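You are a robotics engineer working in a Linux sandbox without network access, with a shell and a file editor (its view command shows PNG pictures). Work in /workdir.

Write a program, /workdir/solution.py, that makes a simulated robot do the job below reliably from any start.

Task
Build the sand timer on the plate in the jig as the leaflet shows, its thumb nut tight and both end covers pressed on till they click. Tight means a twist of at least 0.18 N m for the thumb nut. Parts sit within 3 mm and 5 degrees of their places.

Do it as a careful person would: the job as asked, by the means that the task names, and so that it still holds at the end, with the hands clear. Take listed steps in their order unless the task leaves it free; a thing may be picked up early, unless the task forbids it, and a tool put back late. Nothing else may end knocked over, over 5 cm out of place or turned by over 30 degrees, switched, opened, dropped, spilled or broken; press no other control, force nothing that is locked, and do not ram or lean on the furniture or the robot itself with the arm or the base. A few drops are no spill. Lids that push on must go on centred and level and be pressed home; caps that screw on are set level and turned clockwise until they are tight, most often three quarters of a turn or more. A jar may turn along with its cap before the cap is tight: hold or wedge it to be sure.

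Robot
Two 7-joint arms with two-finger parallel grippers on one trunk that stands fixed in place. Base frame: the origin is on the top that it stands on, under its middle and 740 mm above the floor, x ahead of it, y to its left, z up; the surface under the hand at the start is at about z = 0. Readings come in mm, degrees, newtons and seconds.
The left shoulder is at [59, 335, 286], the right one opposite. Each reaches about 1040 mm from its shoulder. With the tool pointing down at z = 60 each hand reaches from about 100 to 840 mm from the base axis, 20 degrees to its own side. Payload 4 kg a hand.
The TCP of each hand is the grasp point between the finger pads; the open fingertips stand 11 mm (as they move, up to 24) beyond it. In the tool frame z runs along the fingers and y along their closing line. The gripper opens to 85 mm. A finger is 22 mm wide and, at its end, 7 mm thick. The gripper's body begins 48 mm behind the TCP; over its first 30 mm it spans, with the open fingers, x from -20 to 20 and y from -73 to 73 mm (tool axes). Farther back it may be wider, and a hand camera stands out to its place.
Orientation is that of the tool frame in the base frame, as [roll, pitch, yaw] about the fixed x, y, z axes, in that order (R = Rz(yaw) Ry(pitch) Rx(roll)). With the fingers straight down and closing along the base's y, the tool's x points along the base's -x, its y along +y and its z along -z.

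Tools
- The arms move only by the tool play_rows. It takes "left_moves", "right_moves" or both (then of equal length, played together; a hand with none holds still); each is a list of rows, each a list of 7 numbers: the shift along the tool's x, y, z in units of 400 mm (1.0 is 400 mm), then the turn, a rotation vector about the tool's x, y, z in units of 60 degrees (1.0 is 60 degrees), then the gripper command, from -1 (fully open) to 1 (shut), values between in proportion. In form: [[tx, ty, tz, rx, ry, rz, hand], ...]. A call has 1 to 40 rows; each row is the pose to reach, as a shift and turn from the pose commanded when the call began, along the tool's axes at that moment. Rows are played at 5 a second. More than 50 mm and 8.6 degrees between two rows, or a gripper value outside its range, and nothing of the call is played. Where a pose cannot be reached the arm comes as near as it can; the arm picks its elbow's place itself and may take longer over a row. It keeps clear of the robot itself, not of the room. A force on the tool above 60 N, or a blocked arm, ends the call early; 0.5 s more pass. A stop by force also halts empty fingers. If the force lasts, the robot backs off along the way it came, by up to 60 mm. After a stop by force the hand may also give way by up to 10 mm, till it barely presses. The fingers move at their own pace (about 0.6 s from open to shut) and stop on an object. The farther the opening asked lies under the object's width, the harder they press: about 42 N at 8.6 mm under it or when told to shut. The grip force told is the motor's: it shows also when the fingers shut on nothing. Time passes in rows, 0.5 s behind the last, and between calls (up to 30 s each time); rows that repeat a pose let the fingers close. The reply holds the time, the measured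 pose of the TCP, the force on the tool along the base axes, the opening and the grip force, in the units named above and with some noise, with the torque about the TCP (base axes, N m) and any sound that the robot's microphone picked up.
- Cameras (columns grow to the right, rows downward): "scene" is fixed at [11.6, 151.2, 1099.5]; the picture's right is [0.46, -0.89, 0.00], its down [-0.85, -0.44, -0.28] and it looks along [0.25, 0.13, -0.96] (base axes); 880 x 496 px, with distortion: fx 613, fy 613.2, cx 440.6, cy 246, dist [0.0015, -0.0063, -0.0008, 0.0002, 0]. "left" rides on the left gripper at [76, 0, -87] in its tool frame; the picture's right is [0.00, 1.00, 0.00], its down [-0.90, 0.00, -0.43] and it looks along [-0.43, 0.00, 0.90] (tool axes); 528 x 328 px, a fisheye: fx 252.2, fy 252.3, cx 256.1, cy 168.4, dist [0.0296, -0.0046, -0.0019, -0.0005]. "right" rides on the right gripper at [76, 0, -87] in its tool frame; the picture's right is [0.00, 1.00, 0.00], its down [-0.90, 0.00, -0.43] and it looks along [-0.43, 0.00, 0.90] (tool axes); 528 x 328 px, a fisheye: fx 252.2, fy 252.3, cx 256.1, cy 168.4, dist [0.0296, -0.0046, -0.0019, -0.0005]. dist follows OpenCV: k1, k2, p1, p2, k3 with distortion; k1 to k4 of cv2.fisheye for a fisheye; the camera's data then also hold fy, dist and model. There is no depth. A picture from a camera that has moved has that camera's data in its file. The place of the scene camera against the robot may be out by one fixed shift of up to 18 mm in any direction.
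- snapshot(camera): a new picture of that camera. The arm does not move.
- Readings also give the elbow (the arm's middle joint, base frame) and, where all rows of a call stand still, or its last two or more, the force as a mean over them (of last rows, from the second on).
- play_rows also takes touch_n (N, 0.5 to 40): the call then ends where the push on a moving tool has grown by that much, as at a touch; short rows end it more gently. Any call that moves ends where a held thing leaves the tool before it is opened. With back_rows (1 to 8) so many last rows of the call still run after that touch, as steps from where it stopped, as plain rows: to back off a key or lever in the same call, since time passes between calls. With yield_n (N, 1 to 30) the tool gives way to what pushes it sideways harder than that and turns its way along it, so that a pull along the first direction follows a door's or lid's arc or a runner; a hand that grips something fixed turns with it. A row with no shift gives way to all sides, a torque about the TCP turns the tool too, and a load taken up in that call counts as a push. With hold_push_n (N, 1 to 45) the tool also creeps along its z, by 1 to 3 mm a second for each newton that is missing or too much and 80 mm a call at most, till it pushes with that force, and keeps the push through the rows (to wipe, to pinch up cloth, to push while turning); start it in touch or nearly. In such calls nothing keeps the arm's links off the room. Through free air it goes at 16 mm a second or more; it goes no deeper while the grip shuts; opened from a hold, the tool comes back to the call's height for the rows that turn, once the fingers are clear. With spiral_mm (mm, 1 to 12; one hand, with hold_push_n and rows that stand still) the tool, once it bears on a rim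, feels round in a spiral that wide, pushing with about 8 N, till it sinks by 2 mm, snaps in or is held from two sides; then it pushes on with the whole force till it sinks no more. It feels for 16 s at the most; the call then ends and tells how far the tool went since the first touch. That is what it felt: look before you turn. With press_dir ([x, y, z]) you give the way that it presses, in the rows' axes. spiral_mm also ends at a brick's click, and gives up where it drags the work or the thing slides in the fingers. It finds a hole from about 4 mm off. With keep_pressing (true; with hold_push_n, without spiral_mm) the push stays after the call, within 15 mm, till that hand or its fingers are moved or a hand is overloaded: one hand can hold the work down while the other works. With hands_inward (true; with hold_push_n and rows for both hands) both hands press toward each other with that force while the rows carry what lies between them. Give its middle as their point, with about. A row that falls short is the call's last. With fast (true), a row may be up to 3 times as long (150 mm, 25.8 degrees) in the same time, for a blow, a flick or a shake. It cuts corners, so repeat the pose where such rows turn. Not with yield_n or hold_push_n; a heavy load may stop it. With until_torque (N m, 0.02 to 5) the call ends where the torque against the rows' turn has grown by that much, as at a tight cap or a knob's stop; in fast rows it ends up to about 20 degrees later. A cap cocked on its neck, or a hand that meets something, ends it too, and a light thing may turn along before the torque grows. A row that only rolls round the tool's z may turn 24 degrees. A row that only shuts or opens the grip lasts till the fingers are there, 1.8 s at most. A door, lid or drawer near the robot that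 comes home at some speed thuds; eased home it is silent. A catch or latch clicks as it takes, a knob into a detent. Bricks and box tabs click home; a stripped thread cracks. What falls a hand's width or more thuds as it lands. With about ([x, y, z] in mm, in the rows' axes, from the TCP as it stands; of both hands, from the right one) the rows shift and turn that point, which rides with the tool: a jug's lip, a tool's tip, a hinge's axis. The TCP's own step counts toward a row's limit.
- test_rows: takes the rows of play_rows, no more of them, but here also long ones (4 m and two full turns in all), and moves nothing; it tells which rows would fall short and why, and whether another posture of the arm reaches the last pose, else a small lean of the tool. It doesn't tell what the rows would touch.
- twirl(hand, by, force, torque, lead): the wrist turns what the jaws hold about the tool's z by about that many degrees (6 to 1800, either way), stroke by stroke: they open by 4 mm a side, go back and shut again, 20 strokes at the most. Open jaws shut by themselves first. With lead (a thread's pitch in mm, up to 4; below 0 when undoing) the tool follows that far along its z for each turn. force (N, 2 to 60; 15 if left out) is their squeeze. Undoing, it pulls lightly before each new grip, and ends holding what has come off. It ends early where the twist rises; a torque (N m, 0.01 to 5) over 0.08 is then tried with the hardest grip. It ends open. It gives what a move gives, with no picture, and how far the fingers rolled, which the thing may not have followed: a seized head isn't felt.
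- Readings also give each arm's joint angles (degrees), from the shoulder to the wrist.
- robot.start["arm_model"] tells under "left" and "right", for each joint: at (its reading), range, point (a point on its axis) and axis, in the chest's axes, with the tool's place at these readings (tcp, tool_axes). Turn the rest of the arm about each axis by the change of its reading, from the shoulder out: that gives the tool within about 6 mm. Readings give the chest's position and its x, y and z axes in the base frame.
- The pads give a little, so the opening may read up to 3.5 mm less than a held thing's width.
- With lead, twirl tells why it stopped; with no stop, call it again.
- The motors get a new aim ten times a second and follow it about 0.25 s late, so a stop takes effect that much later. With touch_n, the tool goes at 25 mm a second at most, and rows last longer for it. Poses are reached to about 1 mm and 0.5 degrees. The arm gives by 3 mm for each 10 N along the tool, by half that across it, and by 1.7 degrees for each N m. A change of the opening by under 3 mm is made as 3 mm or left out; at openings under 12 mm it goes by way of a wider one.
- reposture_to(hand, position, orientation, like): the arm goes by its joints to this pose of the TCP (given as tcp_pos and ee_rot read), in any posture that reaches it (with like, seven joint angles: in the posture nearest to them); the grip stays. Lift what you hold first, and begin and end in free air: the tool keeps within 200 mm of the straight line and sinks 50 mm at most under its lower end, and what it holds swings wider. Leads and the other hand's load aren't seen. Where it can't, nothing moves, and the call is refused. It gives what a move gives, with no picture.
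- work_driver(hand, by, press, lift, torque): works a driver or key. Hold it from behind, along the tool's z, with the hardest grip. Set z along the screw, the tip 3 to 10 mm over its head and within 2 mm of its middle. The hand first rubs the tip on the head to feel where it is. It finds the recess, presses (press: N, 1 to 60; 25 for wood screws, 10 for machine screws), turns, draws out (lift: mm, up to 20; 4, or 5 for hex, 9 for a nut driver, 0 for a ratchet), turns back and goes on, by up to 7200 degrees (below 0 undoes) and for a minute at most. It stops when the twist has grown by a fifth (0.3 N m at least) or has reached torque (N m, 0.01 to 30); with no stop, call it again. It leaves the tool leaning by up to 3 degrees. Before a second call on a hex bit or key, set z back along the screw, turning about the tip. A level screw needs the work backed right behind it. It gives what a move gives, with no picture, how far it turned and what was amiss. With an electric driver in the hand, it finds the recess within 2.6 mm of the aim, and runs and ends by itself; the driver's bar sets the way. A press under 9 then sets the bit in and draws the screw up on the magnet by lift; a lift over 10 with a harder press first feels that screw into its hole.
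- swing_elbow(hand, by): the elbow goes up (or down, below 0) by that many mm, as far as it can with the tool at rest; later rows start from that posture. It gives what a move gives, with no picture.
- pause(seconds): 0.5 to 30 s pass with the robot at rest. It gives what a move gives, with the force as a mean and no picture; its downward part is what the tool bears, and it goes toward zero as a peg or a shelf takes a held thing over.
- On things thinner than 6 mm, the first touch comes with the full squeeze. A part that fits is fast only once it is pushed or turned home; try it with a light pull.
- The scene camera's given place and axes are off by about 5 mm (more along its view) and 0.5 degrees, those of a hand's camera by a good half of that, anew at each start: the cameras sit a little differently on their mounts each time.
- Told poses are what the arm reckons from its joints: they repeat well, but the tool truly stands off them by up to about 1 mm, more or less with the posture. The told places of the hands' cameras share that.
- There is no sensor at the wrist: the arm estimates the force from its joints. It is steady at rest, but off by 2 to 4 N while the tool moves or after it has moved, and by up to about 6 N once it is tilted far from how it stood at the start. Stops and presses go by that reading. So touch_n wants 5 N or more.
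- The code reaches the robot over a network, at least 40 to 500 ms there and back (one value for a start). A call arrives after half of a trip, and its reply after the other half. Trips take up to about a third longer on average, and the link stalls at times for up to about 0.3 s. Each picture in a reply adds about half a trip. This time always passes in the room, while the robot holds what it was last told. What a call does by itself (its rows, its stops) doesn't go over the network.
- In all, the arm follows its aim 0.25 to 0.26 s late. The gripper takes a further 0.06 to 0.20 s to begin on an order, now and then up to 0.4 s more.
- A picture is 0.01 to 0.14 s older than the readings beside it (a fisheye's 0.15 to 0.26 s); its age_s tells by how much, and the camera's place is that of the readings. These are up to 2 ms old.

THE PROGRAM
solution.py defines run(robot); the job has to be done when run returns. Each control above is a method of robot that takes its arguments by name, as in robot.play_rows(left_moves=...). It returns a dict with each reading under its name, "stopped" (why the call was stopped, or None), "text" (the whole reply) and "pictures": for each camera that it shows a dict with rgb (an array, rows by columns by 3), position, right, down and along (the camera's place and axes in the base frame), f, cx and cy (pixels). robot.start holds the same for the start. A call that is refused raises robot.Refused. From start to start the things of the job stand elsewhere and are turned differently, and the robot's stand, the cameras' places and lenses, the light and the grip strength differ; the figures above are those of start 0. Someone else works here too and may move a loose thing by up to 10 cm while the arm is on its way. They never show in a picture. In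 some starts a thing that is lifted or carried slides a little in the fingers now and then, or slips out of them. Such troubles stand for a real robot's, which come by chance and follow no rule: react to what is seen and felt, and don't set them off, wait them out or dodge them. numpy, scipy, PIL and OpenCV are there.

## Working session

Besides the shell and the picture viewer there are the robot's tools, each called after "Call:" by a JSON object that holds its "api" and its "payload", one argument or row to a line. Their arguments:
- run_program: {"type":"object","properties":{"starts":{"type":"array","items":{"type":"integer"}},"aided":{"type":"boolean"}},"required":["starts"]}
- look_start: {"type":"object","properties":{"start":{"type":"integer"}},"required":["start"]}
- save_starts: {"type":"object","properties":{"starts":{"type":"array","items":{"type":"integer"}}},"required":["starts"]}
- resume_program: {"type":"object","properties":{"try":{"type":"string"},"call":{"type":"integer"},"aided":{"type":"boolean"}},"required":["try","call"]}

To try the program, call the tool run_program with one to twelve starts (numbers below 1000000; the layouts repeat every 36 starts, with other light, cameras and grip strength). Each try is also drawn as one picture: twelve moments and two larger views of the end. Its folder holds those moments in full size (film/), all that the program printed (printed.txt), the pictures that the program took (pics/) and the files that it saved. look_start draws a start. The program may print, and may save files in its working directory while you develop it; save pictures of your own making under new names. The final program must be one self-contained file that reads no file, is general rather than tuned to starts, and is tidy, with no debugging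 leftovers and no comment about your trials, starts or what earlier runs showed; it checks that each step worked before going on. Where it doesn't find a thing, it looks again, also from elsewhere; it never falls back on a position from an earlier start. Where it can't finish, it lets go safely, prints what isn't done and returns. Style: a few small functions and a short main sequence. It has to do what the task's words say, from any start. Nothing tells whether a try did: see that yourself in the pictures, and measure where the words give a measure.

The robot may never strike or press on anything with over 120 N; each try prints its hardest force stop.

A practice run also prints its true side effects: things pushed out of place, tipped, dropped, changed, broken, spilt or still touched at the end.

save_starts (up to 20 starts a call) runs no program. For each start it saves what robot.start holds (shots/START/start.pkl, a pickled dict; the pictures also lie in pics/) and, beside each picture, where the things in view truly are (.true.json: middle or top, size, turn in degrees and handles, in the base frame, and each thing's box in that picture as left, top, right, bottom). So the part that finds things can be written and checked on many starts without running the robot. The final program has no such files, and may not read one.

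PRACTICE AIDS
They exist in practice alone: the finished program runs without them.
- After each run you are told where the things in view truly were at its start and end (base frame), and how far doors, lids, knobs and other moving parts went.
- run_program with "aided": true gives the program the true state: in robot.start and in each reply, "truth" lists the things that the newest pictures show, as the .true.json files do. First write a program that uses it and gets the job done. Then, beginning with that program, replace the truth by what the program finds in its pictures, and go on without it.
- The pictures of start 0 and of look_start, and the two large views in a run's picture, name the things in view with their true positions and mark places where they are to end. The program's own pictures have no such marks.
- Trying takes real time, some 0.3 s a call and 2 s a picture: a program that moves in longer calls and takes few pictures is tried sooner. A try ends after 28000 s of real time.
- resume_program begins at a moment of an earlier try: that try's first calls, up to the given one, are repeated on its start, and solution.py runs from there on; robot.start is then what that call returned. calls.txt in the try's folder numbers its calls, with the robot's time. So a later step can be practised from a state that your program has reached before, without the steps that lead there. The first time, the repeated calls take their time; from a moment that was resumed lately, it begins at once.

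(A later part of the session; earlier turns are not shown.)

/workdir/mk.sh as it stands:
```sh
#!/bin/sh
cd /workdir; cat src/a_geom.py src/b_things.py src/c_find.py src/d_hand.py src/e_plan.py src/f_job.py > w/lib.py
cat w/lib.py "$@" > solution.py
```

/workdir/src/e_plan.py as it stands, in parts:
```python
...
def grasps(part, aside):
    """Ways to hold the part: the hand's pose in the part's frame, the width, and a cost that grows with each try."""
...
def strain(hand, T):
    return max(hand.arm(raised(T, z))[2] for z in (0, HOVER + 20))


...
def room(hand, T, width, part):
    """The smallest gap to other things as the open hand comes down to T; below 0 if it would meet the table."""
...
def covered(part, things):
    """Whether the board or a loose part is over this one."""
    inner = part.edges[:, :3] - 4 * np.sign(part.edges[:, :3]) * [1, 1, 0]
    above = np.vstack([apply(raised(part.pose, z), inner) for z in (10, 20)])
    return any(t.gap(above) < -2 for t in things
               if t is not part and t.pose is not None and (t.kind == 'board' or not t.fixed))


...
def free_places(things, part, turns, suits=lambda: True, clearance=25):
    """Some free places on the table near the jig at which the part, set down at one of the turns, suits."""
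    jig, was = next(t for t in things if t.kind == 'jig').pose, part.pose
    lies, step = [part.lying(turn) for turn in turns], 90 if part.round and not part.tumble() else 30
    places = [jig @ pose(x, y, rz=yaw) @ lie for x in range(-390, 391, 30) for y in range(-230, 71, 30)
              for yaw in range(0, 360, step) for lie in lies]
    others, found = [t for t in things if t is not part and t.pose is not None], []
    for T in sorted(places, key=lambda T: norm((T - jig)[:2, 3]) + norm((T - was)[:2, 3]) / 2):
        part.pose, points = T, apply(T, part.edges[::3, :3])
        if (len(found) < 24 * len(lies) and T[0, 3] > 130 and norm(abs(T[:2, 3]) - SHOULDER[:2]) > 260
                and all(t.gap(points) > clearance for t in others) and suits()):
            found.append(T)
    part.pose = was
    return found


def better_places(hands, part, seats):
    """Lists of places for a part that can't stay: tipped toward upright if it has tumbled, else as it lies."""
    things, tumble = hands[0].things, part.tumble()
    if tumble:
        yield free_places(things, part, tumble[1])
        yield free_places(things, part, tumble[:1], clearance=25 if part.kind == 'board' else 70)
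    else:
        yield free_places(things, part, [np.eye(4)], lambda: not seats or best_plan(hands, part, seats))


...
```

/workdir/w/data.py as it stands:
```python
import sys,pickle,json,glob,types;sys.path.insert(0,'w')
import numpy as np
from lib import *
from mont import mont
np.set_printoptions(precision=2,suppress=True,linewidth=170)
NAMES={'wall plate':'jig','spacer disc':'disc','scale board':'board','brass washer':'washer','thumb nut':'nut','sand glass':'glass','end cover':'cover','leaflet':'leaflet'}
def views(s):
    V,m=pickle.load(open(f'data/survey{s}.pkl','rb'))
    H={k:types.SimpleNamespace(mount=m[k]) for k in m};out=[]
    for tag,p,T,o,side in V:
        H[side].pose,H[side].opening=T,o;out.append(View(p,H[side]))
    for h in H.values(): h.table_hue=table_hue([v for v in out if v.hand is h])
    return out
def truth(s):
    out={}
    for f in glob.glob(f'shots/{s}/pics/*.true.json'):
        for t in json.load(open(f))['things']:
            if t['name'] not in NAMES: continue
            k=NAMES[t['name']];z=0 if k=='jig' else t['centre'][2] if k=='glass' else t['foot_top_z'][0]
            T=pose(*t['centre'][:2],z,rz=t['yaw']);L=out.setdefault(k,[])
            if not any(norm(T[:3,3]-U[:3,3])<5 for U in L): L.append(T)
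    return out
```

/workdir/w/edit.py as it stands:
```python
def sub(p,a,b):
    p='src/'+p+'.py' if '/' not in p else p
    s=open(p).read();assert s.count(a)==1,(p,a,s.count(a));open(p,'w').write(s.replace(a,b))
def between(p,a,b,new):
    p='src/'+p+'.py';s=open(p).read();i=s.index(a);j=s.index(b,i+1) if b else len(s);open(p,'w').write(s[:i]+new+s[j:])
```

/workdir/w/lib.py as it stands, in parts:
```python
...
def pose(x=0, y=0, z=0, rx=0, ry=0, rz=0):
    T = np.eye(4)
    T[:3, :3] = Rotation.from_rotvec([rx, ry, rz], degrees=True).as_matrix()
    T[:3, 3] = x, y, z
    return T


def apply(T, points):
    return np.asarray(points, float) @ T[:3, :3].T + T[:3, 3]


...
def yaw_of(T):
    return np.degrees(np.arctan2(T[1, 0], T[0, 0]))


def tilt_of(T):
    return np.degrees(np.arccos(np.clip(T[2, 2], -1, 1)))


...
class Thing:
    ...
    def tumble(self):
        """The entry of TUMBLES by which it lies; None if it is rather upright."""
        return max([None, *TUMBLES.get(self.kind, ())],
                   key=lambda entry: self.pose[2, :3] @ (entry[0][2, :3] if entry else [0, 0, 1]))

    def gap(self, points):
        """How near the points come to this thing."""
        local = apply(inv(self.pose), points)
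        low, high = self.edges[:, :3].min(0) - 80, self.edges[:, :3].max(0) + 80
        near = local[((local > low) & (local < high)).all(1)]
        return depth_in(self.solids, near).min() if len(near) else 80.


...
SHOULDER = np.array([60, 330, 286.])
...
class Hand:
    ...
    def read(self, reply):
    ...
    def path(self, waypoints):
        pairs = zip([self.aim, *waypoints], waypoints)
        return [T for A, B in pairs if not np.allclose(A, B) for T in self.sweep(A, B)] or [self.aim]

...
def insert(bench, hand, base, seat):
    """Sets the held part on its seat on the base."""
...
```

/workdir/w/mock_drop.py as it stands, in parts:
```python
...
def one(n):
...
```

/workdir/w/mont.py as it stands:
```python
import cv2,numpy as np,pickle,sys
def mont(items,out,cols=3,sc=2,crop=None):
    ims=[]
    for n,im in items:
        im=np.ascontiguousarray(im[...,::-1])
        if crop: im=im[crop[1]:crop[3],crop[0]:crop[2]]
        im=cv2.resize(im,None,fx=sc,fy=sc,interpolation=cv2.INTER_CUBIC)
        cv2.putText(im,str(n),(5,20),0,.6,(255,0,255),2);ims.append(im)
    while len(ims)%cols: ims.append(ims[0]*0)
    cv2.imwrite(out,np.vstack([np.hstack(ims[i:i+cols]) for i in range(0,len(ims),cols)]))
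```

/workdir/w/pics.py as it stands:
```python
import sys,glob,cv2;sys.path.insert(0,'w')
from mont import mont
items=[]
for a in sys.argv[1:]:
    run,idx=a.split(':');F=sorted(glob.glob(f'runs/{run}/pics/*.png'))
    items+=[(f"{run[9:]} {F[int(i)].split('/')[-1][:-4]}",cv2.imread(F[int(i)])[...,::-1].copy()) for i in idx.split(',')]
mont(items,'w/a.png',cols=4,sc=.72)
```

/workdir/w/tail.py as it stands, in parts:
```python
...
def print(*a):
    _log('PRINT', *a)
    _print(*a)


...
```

```bash
cd /workdir; python3 - <<'E'
import sys;sys.path.insert(0,'/workdir/w')
from edit import *
sub('e_plan','''        yield free_places(things, part, tumble[1])
        yield free_places(things, part, tumble[:1], clearance=25 if part.kind == 'board' else 70)
''','''        for turns, clearance in itertools.product((tumble[1], tumble[:1]), (70, 25)):
            yield free_places(things, part, turns, clearance=clearance)
''')
E
./mk.sh; OMP_NUM_THREADS=1 timeout 100 python3 w/mock_drop.py cover back 96,20; echo; for a in "cover back" "nut side"; do echo "== $a"; OMP_NUM_THREADS=1 timeout 230 python3 w/mock_drop.py $a 24; echo; done
```

```text
96 ok 11s at [100. -71.  25.] yaw 178 t161 co:r180w34 aside co:r156 aside co:r90 aside co:r 20 ok 21s at [193. -50.  17.] yaw 21 t180 co:l168 aside co:r168w34 aside co:r144 aside HIGH340 
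== cover back
0:3 1:2 2:2 3:2 4:2 5:2 6:2 7:2 8:2 9 FAIL the cover is out of re 2s at [133.  38.  29.] yaw 100 t180 
10:3 11:3 12:2 13:2 14 FAIL there is no way to tak 12s at [192. -33.  17.] yaw -102 t180 co:l168w34 aside co:r144 aside HIGH340 co:l114 aside
15:2 16 FAIL the cover is out of re 1s at [126.  35.  29.] yaw -145 t180 
17:2 18:2 19:2 20:3 21:3 22:2 23:2 
== nut side
0:1 1:1 2:1 3:1 4:1 5:1 6:1 7:1 8:1 9:1 10:1 11:1 12:1 13:1 14 FAIL the nut is out of reac 9s at [-31. -42.  25.] yaw -50 t90 
15:1 16 FAIL the nut is out of reac 7s at [-20. -41.  25.] yaw -131 t90 
17:1 18:1 19:1 20:1 21:1 22:1 23:1 
```

```bash
cd /workdir; for a in "cover side" "board end" "board back"; do echo "== $a"; OMP_NUM_THREADS=1 timeout 185 python3 w/mock_drop.py $a 14; echo; done
```

```text
== cover side
0:1 1:1 2:1 3:1 4:1 5:1 6:1 7:1 8:1 9 FAIL the cover is out of re 13s at [135.  30.  29.] yaw 100 t90 
10:1 11:1 12:1 13:1 
== board end
0:1 1:1 2:1 3 FAIL the board is out of re 8s at [-84.  -5.  57.] yaw -168 t90 bo:r90@0 aside
4:1 5:1 6:1 7:1 8:1 9:1 10:1 11:1 12:1 13:1 
== board back
0:2 1:2 2:2 3:3 4:2 5:2 6:2 7:2 8:2 9:3 10:2 11:2 12:2 13:2 
```

```bash
cd /workdir; OMP_NUM_THREADS=1 timeout 560 python3 w/mock.py | grep -E '!!|Error|aside' | cut -c1-110; awk 'length>120{print FILENAME":"FNR": "length}' src/*.py; diff src_032/e_plan.py src/e_plan.py; diff src_032/f_job.py src/f_job.py
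```

```text
9 14s 1009 di:l bo:r36@33 aside bo:r24@30 wa:l nu:l gl:l@36 co:r(gap1) co:r
10 8s 1129 gl:l@36 aside di:r bo:l12@0 wa:r nu:l12 gl:l@36 co:l co:l
13 8s 1061 di:r bo:l12@0 gl:r@36 aside wa:r nu:r gl:r@36 co:l co:r
14 13s 1165 gl:l@-36 aside di:l bo:r@-0 wa:l nu:l gl:l@-36 co:r36w34 aside co:l12 co:l
15 9s 1179 gl:l@-50 aside di:r bo:l12@0 wa:r nu:l gl:r@36 co:l co:l36
18 11s 1216 gl:r@50 aside di:l bo:l12@0 wa:l nu:r gl:r@36 co:l co:r
21 9s 1109 di:l bo:r@-0 gl:r@-36 aside wa:l nu:l gl:r@-36 co:r48 co:l
24 10s 1132 gl:l@-36 aside di:l bo:r@0 wa:l nu:r gl:l@-36 co:r co:r
25 23s 1161 di:r bo:l@0 HIGH253 wa:r nu:r gl:l@85 co:l co:r12w34 aside co:l
27 13s 1091 gl:l@-36 aside di:r bo:l12@0 wa:r nu:l gl:l@-36 co:l co:r24
28 9s 993 gl:l12@-37 aside di:r bo:r@-0 wa:r nu:r12 gl:l@-36 co:l co:l24
34 13s 1114 gl:l@68 aside di:r bo:l12@0 wa:r nu:r gl:l@36 co:l co:r
35 10s 988 di:l bo:l@-0 wa:l nu:r gl:l@36 co:l24 co:l12w34 aside co:l
105,106c105,106
< def free_places(things, part, suits):
<     """Some free places on the table near the jig at which the part, set down there, suits."""
---
> def free_places(things, part, turns, suits=lambda: True, clearance=25):
>     """Some free places on the table near the jig at which the part, set down at one of the turns, suits."""
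108c108
<     lies = [part.lying(turn) for turn in (part.tumble()[1] if part.tumble() else [np.eye(4)])]
---
>     lies, step = [part.lying(turn) for turn in turns], 90 if part.round and not part.tumble() else 30
110c110
<               for yaw in range(0, 360, 90 if part.round and len(lies) == 1 else 30) for lie in lies]
---
>               for yaw in range(0, 360, step) for lie in lies]
115c115
<                 and all(t.gap(points) > 25 for t in others) and suits()):
---
>                 and all(t.gap(points) > clearance for t in others) and suits()):
118a119,128
> 
> 
> def better_places(hands, part, seats):
>     """Lists of places for a part that can't stay: tipped toward upright if it has tumbled, else as it lies."""
>     things, tumble = hands[0].things, part.tumble()
>     if tumble:
>         for turns, clearance in itertools.product((tumble[1], tumble[:1]), (70, 25)):
>             yield free_places(things, part, turns, clearance=clearance)
>     else:
>         yield free_places(things, part, [np.eye(4)], lambda: not seats or best_plan(hands, part, seats))
227,229c227,231
<     places = free_places(bench.things, part, lambda: tumbled or not seats or best_plan(bench.hands, part, seats))
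<     hand, goal = fetch(bench, part, places, aside=True)
<     if hand is None:
---
>     for places in better_places(bench.hands, part, seats):
>         hand, goal = fetch(bench, part, places, aside=True)
>         if hand:
>             break
>     else:
273c275,276
<                 places = free_places(bench.things, part, lambda: strain(hand, part.pose @ grasp) < 1
---
>                 places = free_places(bench.things, part, (part.tumble() or [np.eye(4)])[:1],
>                                      lambda: strain(hand, part.pose @ grasp) < 1
```

```bash
cd /workdir; cat > w/dbg3.py <<'E'
import sys
sys.argv=['x','board','end','3,3']
s=open('w/mock_drop.py').read().split('\nwith Pool(2) as p:\n    for o in p.imap(one,[int(a) for a in count')[0]
exec(s)
bp=lib.better_places
def better(hands,part,seats):
    J=next(t for t in hands[0].things if t.kind=='jig').pose
    print('part at',part.pose[:3,3].round(),round(yaw_of(part.pose)),round(tilt_of(part.pose)),'jig',J[:2,3].round(),round(yaw_of(J)),[(t.kind,round(t.gap(apply(part.pose,part.edges[:,:3])))) for t in hands[0].things if t is not part],covered(part,hands[0].things))
    print(' grasps',sorted([(round(strain(h,part.pose@g),2),h.side[0],round(room(h,part.pose@g,w,part))) for h in hands for g,w,c in grasps(part,True)])[:6])
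    for p in bp(hands,part,seats):
        print(' places',len(p));yield p
lib.better_places=better
print(one(3))
E
OMP_NUM_THREADS=1 python3 w/dbg3.py
```

```text
part at [594. -15.  57.] 12 90 jig [510. -20.] 180 [('jig', 0), ('plate', 6), ('racks', 80), ('leaflet', 80), ('disc', 0), ('washer', 80), ('nut', 78), ('cover', 80), ('glass', 80), ('robot', 80), ('cover', 80)] False
 grasps [(np.float64(0.4), 'r', 22), (np.float64(0.45), 'l', 22), (np.float64(0.46), 'r', 22), (np.float64(0.47), 'l', 22), (np.float64(0.48), 'l', 22), (np.float64(0.5), 'r', 22)]
 places 24
part at [840.  30.   0.] 90 0 jig [510. -20.] 180 [('jig', 80), ('plate', 80), ('racks', 80), ('leaflet', 71), ('disc', 80), ('washer', 80), ('nut', 80), ('cover', 80), ('glass', 80), ('robot', 80), ('cover', 80)] False
 grasps [(np.float64(1.24), 'l', 22), (np.float64(1.24), 'l', 22), (np.float64(1.24), 'l', 22), (np.float64(1.24), 'l', 22), (np.float64(1.24), 'l', 22), (np.float64(1.24), 'r', -57)]
 places 24
3 FAIL the board is out of re 11s at [-84.  -5.  57.] yaw -168 t90 bo:r90@0 aside
```

```bash
cd /workdir; python3 - <<'E'
import sys;sys.path.insert(0,'/workdir/w')
from edit import *
sub('e_plan',"T[0, 3] > 130 and norm(abs(T[:2, 3]) - SHOULDER[:2]) > 260","T[0, 3] > 130 and 260 < norm(abs(T[:2, 3]) - SHOULDER[:2]) < 700")
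E
./mk.sh; OMP_NUM_THREADS=1 timeout 300 python3 w/mock.py | grep -E '!!|Error|aside' | cut -c1-110; for a in "board end"; do echo "== $a"; OMP_NUM_THREADS=1 timeout 250 python3 w/mock_drop.py $a 24; echo; done
```

```text
9 13s 1033 di:l bo:r36@33 aside bo:r@-0 wa:l nu:l gl:l@36 co:r(gap1) co:r
10 10s 1129 gl:l@36 aside di:r bo:l12@0 wa:r nu:l12 gl:l@36 co:l co:l
13 11s 1061 di:r bo:l12@0 gl:r@36 aside wa:r nu:r gl:r@36 co:l co:r
14 12s 1165 gl:l@-36 aside di:l bo:r@-0 wa:l nu:l gl:l@36 co:r24w34 aside co:r co:l
15 12s 1179 gl:l@-50 aside di:r bo:l12@0 wa:r nu:l gl:r@36 co:l co:l36
18 16s 1216 gl:r@50 aside di:l bo:l12@0 wa:l nu:r gl:r@36 co:l co:r
21 14s 1109 di:l bo:r@-0 gl:r@-36 aside wa:l nu:l gl:r@-36 co:r48 co:l
24 15s 1132 gl:l@-36 aside di:l bo:r@0 wa:l nu:r gl:l@-36 co:r co:r
25 27s 1161 di:r bo:l@0 HIGH253 wa:r nu:r gl:l@85 co:l co:r12w34 aside co:l
27 11s 1091 gl:l@-36 aside di:r bo:l12@0 wa:r nu:l gl:l@-36 co:l co:r24
28 10s 993 gl:l12@-37 aside di:r bo:r@-0 wa:r nu:r12 gl:l@-36 co:l co:l24
34 12s 1114 gl:l@68 aside di:r bo:l12@0 wa:r nu:r gl:l@36 co:l co:r
35 12s 995 di:l bo:l@-0 wa:l nu:r gl:l@36 co:l24 co:l12w34 aside co:l
== board end
0:1 1:1 2:1 3:1 4:1 5:1 6:1 7:1 8:1 9:1 10:1 11:1 12:1 13:1 14:1 15:1 16:1 17:1 18:1 19:1 20:1 21:1 22:1 23:1 
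```

```bash
cd /workdir; for a in "board up" "cover back" "washer up"; do echo "== $a"; OMP_NUM_THREADS=1 timeout 190 python3 w/mock_drop.py $a 24; echo; done
```

```text
== board up
0:0 1:0 2:0 3:0 4:0 5:0 6:0 7:0 8:0 9:0 10:0 11:0 12:0 13:0 14:0 15:0 16:0 17:0 18:0 19:0 20:0 21:0 22:0 23:1 
== cover back
0:3 1:2 2:2 3:2 4:2 5:2 6:2 7:2 8:2 9 FAIL the cover is out of re 3s at [133.  38.  29.] yaw 100 t180 
10:3 11:3 12:2 13:2 14:3 15:2 16 FAIL the cover is out of re 1s at [126.  35.  29.] yaw -145 t180 
17:2 18:2 19:2 20:3 21:3 22:2 23:2 
== washer up
0:0 1:0 2:0 3:0 4:0 5:0 6:0 7:0 8:0 9:0 10:0 11:1 12:0 13:0 14:0 15:0 16:0 17:0 18:0 19:0 20:0 21:0 22:0 23:0 
```

```bash
cd /workdir; ./mk.sh; awk 'length>120{print FILENAME":"FNR": "length}' solution.py; cp solution.py w/final_033.py; md5sum solution.py
```

```text
3d1c545f1c7c2a0cb200b05e66da91f0  solution.py
```

Call:
{"api": "run_program", "payload": {
  "starts": [96,117,122,143,108,109,110,111,112,113,114,115],
  "aided": false
}}

```text
start 96: the program ran to its end; ended at 753 s after 401 calls; force stops 0; side effects: none; picture: runs/033_start96/film.png
truly, at the start (base frame, mm): spacer disc middle [508.0, 65.0, 16.0], turned 180.0 degrees; brass washer middle [441.0, 71.0, 15.0], turned -178.0 degrees; scale board middle [693.0, -120.0, 25.0], turned 18.0 degrees; sand glass middle [222.0, -111.0, 20.0], turned 93.0 degrees; thumb nut middle [362.0, 212.0, 6.0], turned -146.0 degrees; end cover middle [357.0, 103.0, 9.0], turned -179.0 degrees; end cover middle [43.0, 142.0, 9.0], turned -67.0 degrees; wall plate middle [360.0, -70.0, 34.0], turned 180.0 degrees; leaflet middle [368.0, -368.0, 133.0], turned -178.0 degrees
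truly, at the end (base frame, mm): scale board middle [359.0, -70.0, 57.0], turned 0.0 degrees; sand glass middle [359.0, -70.0, 71.0], turned -180.0 degrees; thumb nut middle [360.0, -70.0, 52.0], turned -173.0 degrees; end cover middle [482.0, -70.0, 80.0], turned 180.0 degrees; end cover middle [236.0, -70.0, 80.0], turned -180.0 degrees
washer: it slipped out of the fingers; looking whether it fell into place

start 117: the program ran to its end; ended at 838 s after 443 calls; force stops 0; side effects: none; picture: runs/033_start117/film.png
truly, at the start (base frame, mm): spacer disc middle [658.0, 115.0, 16.0], turned -180.0 degrees; brass washer middle [592.0, 115.0, 15.0], turned -180.0 degrees; scale board middle [768.0, 86.0, 25.0], turned -96.0 degrees; sand glass middle [250.0, -73.0, 15.0], turned 1.0 degrees; thumb nut middle [535.0, 164.0, 6.0], turned -164.0 degrees; end cover middle [286.0, -7.0, 9.0], turned 13.0 degrees; end cover middle [134.0, 39.0, 9.0], turned -76.0 degrees; leaflet middle [590.0, -261.0, 133.0], turned -165.0 degrees; wall plate middle [510.0, -20.0, 34.0], turned -180.0 degrees
truly, at the end (base frame, mm): scale board middle [510.0, -20.0, 57.0], turned 0.0 degrees; sand glass middle [509.0, -20.0, 71.0], turned 0.0 degrees; thumb nut middle [510.0, -20.0, 52.0], turned 154.0 degrees; end cover middle [633.0, -20.0, 80.0], turned 0.0 degrees; end cover middle [387.0, -20.0, 80.0], turned -180.0 degrees
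board: it slipped out of the fingers; looking again
nut: it slipped out of the fingers; looking again

start 122: the program ran to its end; ended at 803 s after 422 calls; force stops 0; side effects: none; picture: runs/033_start122/film.png
truly, at the start (base frame, mm): spacer disc middle [392.0, -65.0, 16.0], turned 0.0 degrees; brass washer middle [455.0, -59.0, 15.0], turned 1.0 degrees; scale board middle [218.0, 47.0, 25.0], turned -72.0 degrees; sand glass middle [691.0, 120.0, 19.0], turned -103.0 degrees; thumb nut middle [504.0, -9.0, 6.0], turned -132.0 degrees; end cover middle [549.0, -89.0, 9.0], turned 144.0 degrees; end cover middle [876.0, -121.0, 9.0], turned 127.0 degrees; leaflet middle [423.0, 354.0, 133.0], turned -2.0 degrees; wall plate middle [540.0, 70.0, 34.0], turned 0.0 degrees
truly, at the end (base frame, mm): scale board middle [540.0, 70.0, 57.0], turned -180.0 degrees; sand glass middle [540.0, 70.0, 71.0], turned 0.0 degrees; thumb nut middle [540.0, 70.0, 52.0], turned -90.0 degrees; end cover middle [417.0, 69.0, 80.0], turned 180.0 degrees; end cover middle [663.0, 71.0, 80.0], turned 0.0 degrees

start 143: the program ran to its end; ended at 813 s after 411 calls; force stops 0; side effects: none; picture: runs/033_start143/film.png
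truly, at the start (base frame, mm): spacer disc middle [392.0, -65.0, 16.0], turned 0.0 degrees; brass washer middle [458.0, -65.0, 15.0], turned 0.0 degrees; scale board middle [455.0, -196.0, 25.0], turned -179.0 degrees; sand glass middle [686.0, 135.0, 9.0], turned -5.0 degrees; thumb nut middle [569.0, -116.0, 6.0], turned -90.0 degrees; end cover middle [730.0, 37.0, 9.0], turned -109.0 degrees; end cover middle [801.0, 61.0, 9.0], turned -11.0 degrees; wall plate middle [540.0, 70.0, 34.0], turned 0.0 degrees; leaflet middle [647.0, 330.0, 133.0], turned -11.0 degrees
truly, at the end (base frame, mm): brass washer middle [540.0, 70.0, 45.0], turned 45.0 degrees; scale board middle [540.0, 70.0, 57.0], turned -180.0 degrees; sand glass middle [541.0, 70.0, 71.0], turned 0.0 degrees; thumb nut middle [540.0, 70.0, 52.0], turned -96.0 degrees; end cover middle [417.0, 69.0, 80.0], turned -180.0 degrees; end cover middle [663.0, 71.0, 80.0], turned 0.0 degrees

start 108: the program ran to its end; ended at 897 s after 412 calls; force stops 0; side effects: none; picture: runs/033_start108/film.png
truly, at the start (base frame, mm): spacer disc middle [235.0, 358.0, 16.0], turned -90.0 degrees; brass washer middle [235.0, 292.0, 15.0], turned -90.0 degrees; scale board middle [295.0, 568.0, 25.0], turned -124.0 degrees; sand glass middle [440.0, -49.0, 9.0], turned -162.0 degrees; thumb nut middle [165.0, 250.0, 6.0], turned 176.0 degrees; end cover middle [187.0, 172.0, 9.0], turned 116.0 degrees; end cover middle [451.0, -125.0, 9.0], turned 162.0 degrees; leaflet middle [611.0, 284.0, 133.0], turned -98.0 degrees; wall plate middle [370.0, 210.0, 34.0], turned -90.0 degrees
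truly, at the end (base frame, mm): scale board middle [370.0, 210.0, 57.0], turned 90.0 degrees; sand glass middle [370.0, 212.0, 71.0], turned -90.0 degrees; thumb nut middle [370.0, 210.0, 52.0], turned 172.0 degrees; end cover middle [370.0, 333.0, 80.0], turned 90.0 degrees; end cover middle [371.0, 87.0, 80.0], turned 90.0 degrees
cover: the cover is out of reach; looking again

start 109: the program ran to its end; ended at 816 s after 366 calls; force stops 0; side effects: none; picture: runs/033_start109/film.png
truly, at the start (base frame, mm): spacer disc middle [235.0, 208.0, 16.0], turned -90.0 degrees; brass washer middle [242.0, 146.0, 15.0], turned -78.0 degrees; scale board middle [500.0, 342.0, 25.0], turned 105.0 degrees; sand glass middle [355.0, -173.0, 16.0], turned 49.0 degrees; thumb nut middle [261.0, 48.0, 6.0], turned 33.0 degrees; end cover middle [166.0, 33.0, 9.0], turned -78.0 degrees; end cover middle [401.0, -316.0, 9.0], turned 103.0 degrees; wall plate middle [370.0, 60.0, 34.0], turned -90.0 degrees; leaflet middle [685.0, 7.0, 133.0], turned -90.0 degrees
truly, at the end (base frame, mm): scale board middle [370.0, 60.0, 57.0], turned 90.0 degrees; sand glass middle [370.0, 60.0, 71.0], turned -90.0 degrees; thumb nut middle [370.0, 60.0, 52.0], turned -3.0 degrees; end cover middle [370.0, 183.0, 80.0], turned -90.0 degrees; end cover middle [371.0, -63.0, 80.0], turned -90.0 degrees

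start 110: the program ran to its end; ended at 730 s after 370 calls; force stops 0; side effects: none; picture: runs/033_start110/film.png
truly, at the start (base frame, mm): spacer disc middle [185.0, 158.0, 16.0], turned -90.0 degrees; brass washer middle [188.0, 91.0, 15.0], turned -89.0 degrees; scale board middle [367.0, 324.0, 25.0], turned -50.0 degrees; sand glass middle [376.0, -224.0, 9.0], turned -9.0 degrees; thumb nut middle [206.0, 12.0, 6.0], turned 124.0 degrees; end cover middle [126.0, 15.0, 9.0], turned -67.0 degrees; end cover middle [333.0, -309.0, 9.0], turned 24.0 degrees; leaflet middle [615.0, 74.0, 133.0], turned -94.0 degrees; wall plate middle [320.0, 10.0, 34.0], turned -90.0 degrees
truly, at the end (base frame, mm): scale board middle [320.0, 10.0, 57.0], turned -90.0 degrees; sand glass middle [320.0, 11.0, 71.0], turned 90.0 degrees; thumb nut middle [320.0, 10.0, 52.0], turned 105.0 degrees; end cover middle [320.0, 133.0, 80.0], turned -89.0 degrees; end cover middle [320.0, -113.0, 80.0], turned 90.0 degrees

start 111: the program ran to its end; ended at 788 s after 401 calls; force stops 0; side effects: none; picture: runs/033_start111/film.png
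truly, at the start (base frame, mm): spacer disc middle [658.0, 115.0, 16.0], turned -180.0 degrees; brass washer middle [592.0, 115.0, 15.0], turned -180.0 degrees; scale board middle [835.0, -44.0, 25.0], turned 36.0 degrees; sand glass middle [162.0, 81.0, 9.0], turned 113.0 degrees; thumb nut middle [532.0, 65.0, 6.0], turned -177.0 degrees; end cover middle [343.0, 201.0, 9.0], turned -153.0 degrees; end cover middle [289.0, -94.0, 9.0], turned -175.0 degrees; leaflet middle [576.0, -290.0, 133.0], turned -179.0 degrees; wall plate middle [510.0, -20.0, 34.0], turned -180.0 degrees
truly, at the end (base frame, mm): scale board middle [510.0, -20.0, 57.0], turned 0.0 degrees; sand glass middle [510.0, -20.0, 71.0], turned 0.0 degrees; thumb nut middle [510.0, -20.0, 52.0], turned -170.0 degrees; end cover middle [387.0, -21.0, 80.0], turned -180.0 degrees; end cover middle [633.0, -19.0, 80.0], turned -180.0 degrees

start 112: the program ran to its end; ended at 777 s after 400 calls; force stops 0; side effects: none; picture: runs/033_start112/film.png
truly, at the start (base frame, mm): spacer disc middle [235.0, 308.0, 16.0], turned -90.0 degrees; brass washer middle [235.0, 242.0, 15.0], turned -90.0 degrees; scale board middle [381.0, 488.0, 25.0], turned 17.0 degrees; sand glass middle [335.0, -258.0, 9.0], turned 40.0 degrees; thumb nut middle [169.0, 234.0, 6.0], turned 7.0 degrees; end cover middle [494.0, 43.0, 9.0], turned 39.0 degrees; end cover middle [254.0, -213.0, 9.0], turned 32.0 degrees; wall plate middle [370.0, 160.0, 34.0], turned -90.0 degrees; leaflet middle [662.0, 140.0, 133.0], turned -96.0 degrees
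truly, at the end (base frame, mm): scale board middle [370.0, 159.0, 57.0], turned -90.0 degrees; sand glass middle [370.0, 159.0, 71.0], turned -90.0 degrees; thumb nut middle [370.0, 160.0, 52.0], turned -25.0 degrees; end cover middle [370.0, 282.0, 80.0], turned 90.0 degrees
glass: it slipped out of the fingers; looking again

start 113: the program ran to its end; ended at 717 s after 379 calls; force stops 0; side effects: none; picture: runs/033_start113/film.png
truly, at the start (base frame, mm): spacer disc middle [235.0, 258.0, 16.0], turned -90.0 degrees; brass washer middle [235.0, 192.0, 15.0], turned -90.0 degrees; scale board middle [442.0, 447.0, 25.0], turned 111.0 degrees; sand glass middle [363.0, -105.0, 16.0], turned -51.0 degrees; thumb nut middle [327.0, 311.0, 6.0], turned 143.0 degrees; end cover middle [187.0, 80.0, 9.0], turned 163.0 degrees; end cover middle [358.0, -248.0, 9.0], turned -157.0 degrees; wall plate middle [370.0, 110.0, 34.0], turned -90.0 degrees; leaflet middle [638.0, 11.0, 133.0], turned -102.0 degrees
truly, at the end (base frame, mm): scale board middle [370.0, 110.0, 57.0], turned 90.0 degrees; sand glass middle [370.0, 110.0, 71.0], turned -90.0 degrees; thumb nut middle [370.0, 110.0, 52.0], turned 125.0 degrees; end cover middle [369.0, 233.0, 80.0], turned -89.0 degrees; end cover middle [370.0, -13.0, 80.0], turned 90.0 degrees

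start 114: the program ran to its end; ended at 811 s after 431 calls; force stops 0; side effects: none; picture: runs/033_start114/film.png
truly, at the start (base frame, mm): spacer disc middle [185.0, 258.0, 16.0], turned -90.0 degrees; brass washer middle [185.0, 192.0, 15.0], turned -90.0 degrees; scale board middle [355.0, 405.0, 25.0], turned -144.0 degrees; sand glass middle [338.0, -243.0, 9.0], turned -115.0 degrees; thumb nut middle [205.0, 115.0, 6.0], turned 121.0 degrees; end cover middle [376.0, -68.0, 9.0], turned -100.0 degrees; end cover middle [212.0, -214.0, 9.0], turned 77.0 degrees; leaflet middle [574.0, 58.0, 133.0], turned -84.0 degrees; wall plate middle [320.0, 110.0, 34.0], turned -90.0 degrees
truly, at the end (base frame, mm): scale board middle [320.0, 110.0, 57.0], turned 90.0 degrees; sand glass middle [320.0, 110.0, 71.0], turned -90.0 degrees; thumb nut middle [320.0, 110.0, 52.0], turned 134.0 degrees; end cover middle [320.0, -13.0, 80.0], turned -90.0 degrees; end cover middle [320.0, 233.0, 80.0], turned 90.0 degrees
board: it slipped out of the fingers; looking again
nut: it slipped out of the fingers; looking again

start 115: the program ran to its end; ended at 930 s after 454 calls; force stops 0; side effects: none; picture: runs/033_start115/film.png
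truly, at the start (base frame, mm): spacer disc middle [185.0, 358.0, 16.0], turned -90.0 degrees; brass washer middle [185.0, 292.0, 15.0], turned -90.0 degrees; scale board middle [414.0, 565.0, 25.0], turned -137.0 degrees; sand glass middle [217.0, 198.0, 9.0], turned 92.0 degrees; thumb nut middle [89.0, 231.0, 6.0], turned -7.0 degrees; end cover middle [282.0, 0.0, 9.0], turned -51.0 degrees; end cover middle [301.0, -106.0, 9.0], turned -165.0 degrees; leaflet middle [576.0, 117.0, 133.0], turned -102.0 degrees; wall plate middle [320.0, 210.0, 34.0], turned -90.0 degrees
truly, at the end (base frame, mm): scale board middle [320.0, 209.0, 57.0], turned 90.0 degrees; sand glass middle [320.0, 209.0, 71.0], turned 90.0 degrees; thumb nut middle [320.0, 210.0, 52.0], turned 179.0 degrees; end cover middle [321.0, 332.0, 80.0], turned 90.0 degrees; end cover middle [320.0, 86.0, 80.0], turned 90.0 degrees
washer: it slipped out of the fingers; looking again
nut: it slipped out of the fingers; looking again
```

```bash
cd /workdir && md5sum solution.py w/final_033.py && wc -l solution.py && ls && python3 w/pics.py 033_start112:-2,-1 ; ls w/a.png
```

```text
3d1c545f1c7c2a0cb200b05e66da91f0  solution.py
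3d1c545f1c7c2a0cb200b05e66da91f0  w/final_033.py
1353 solution.py
data
mk.sh
pics
runs
shots
solution.py
src
src_025
src_027
src_032
start0
w
w/a.png
```

View /workdir/w/a.png

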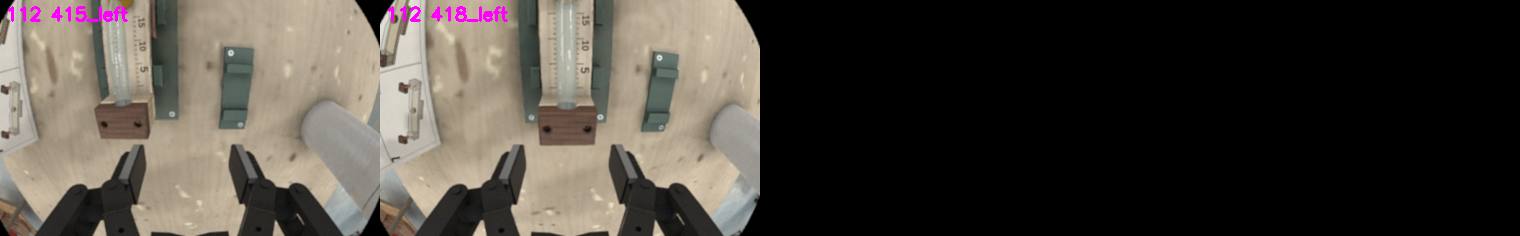

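```bash
cd /workdir && ls runs | tail -30 && ls runs/033_start112 && cat runs/033_start112/printed.txt && tail -25 runs/033_start112/calls.txt | cut -c1-200
```

```text
030_start91
030_start92
030_start93
030_start94
030_start95
031_start84
032_start100
032_start101
032_start102
032_start103
032_start104
032_start105
032_start106
032_start107
032_start96
032_start97
032_start98
032_start99
033_start108
033_start109
033_start110
033_start111
033_start112
033_start113
033_start114
033_start115
033_start117
033_start122
033_start143
033_start96
calls.txt
film
film.png
pics
printed.txt
solution.py
glass: it slipped out of the fingers; looking again
376 728.6 s pause
377 728.8 s snapshot
378 736.5 s play_rows
379 737.4 s play_rows
380 742.2 s play_rows
381 743.5 s play_rows
382 744.4 s play_rows
383 745.3 s play_rows
384 746.2 s play_rows
385 747.1 s play_rows
386 750.4 s play_rows
387 751.2 s play_rows
388 752.1 s play_rows
389 753.0 s play_rows
390 753.9 s play_rows
391 756.3 s play_rows
392 758.2 s play_rows
393 760.1 s play_rows
394 762.0 s play_rows
395 763.9 s play_rows
396 765.2 s play_rows
397 766.4 s play_rows
398 770.5 s play_rows
399 775.4 s play_rows
400 777.4 s play_rows
```

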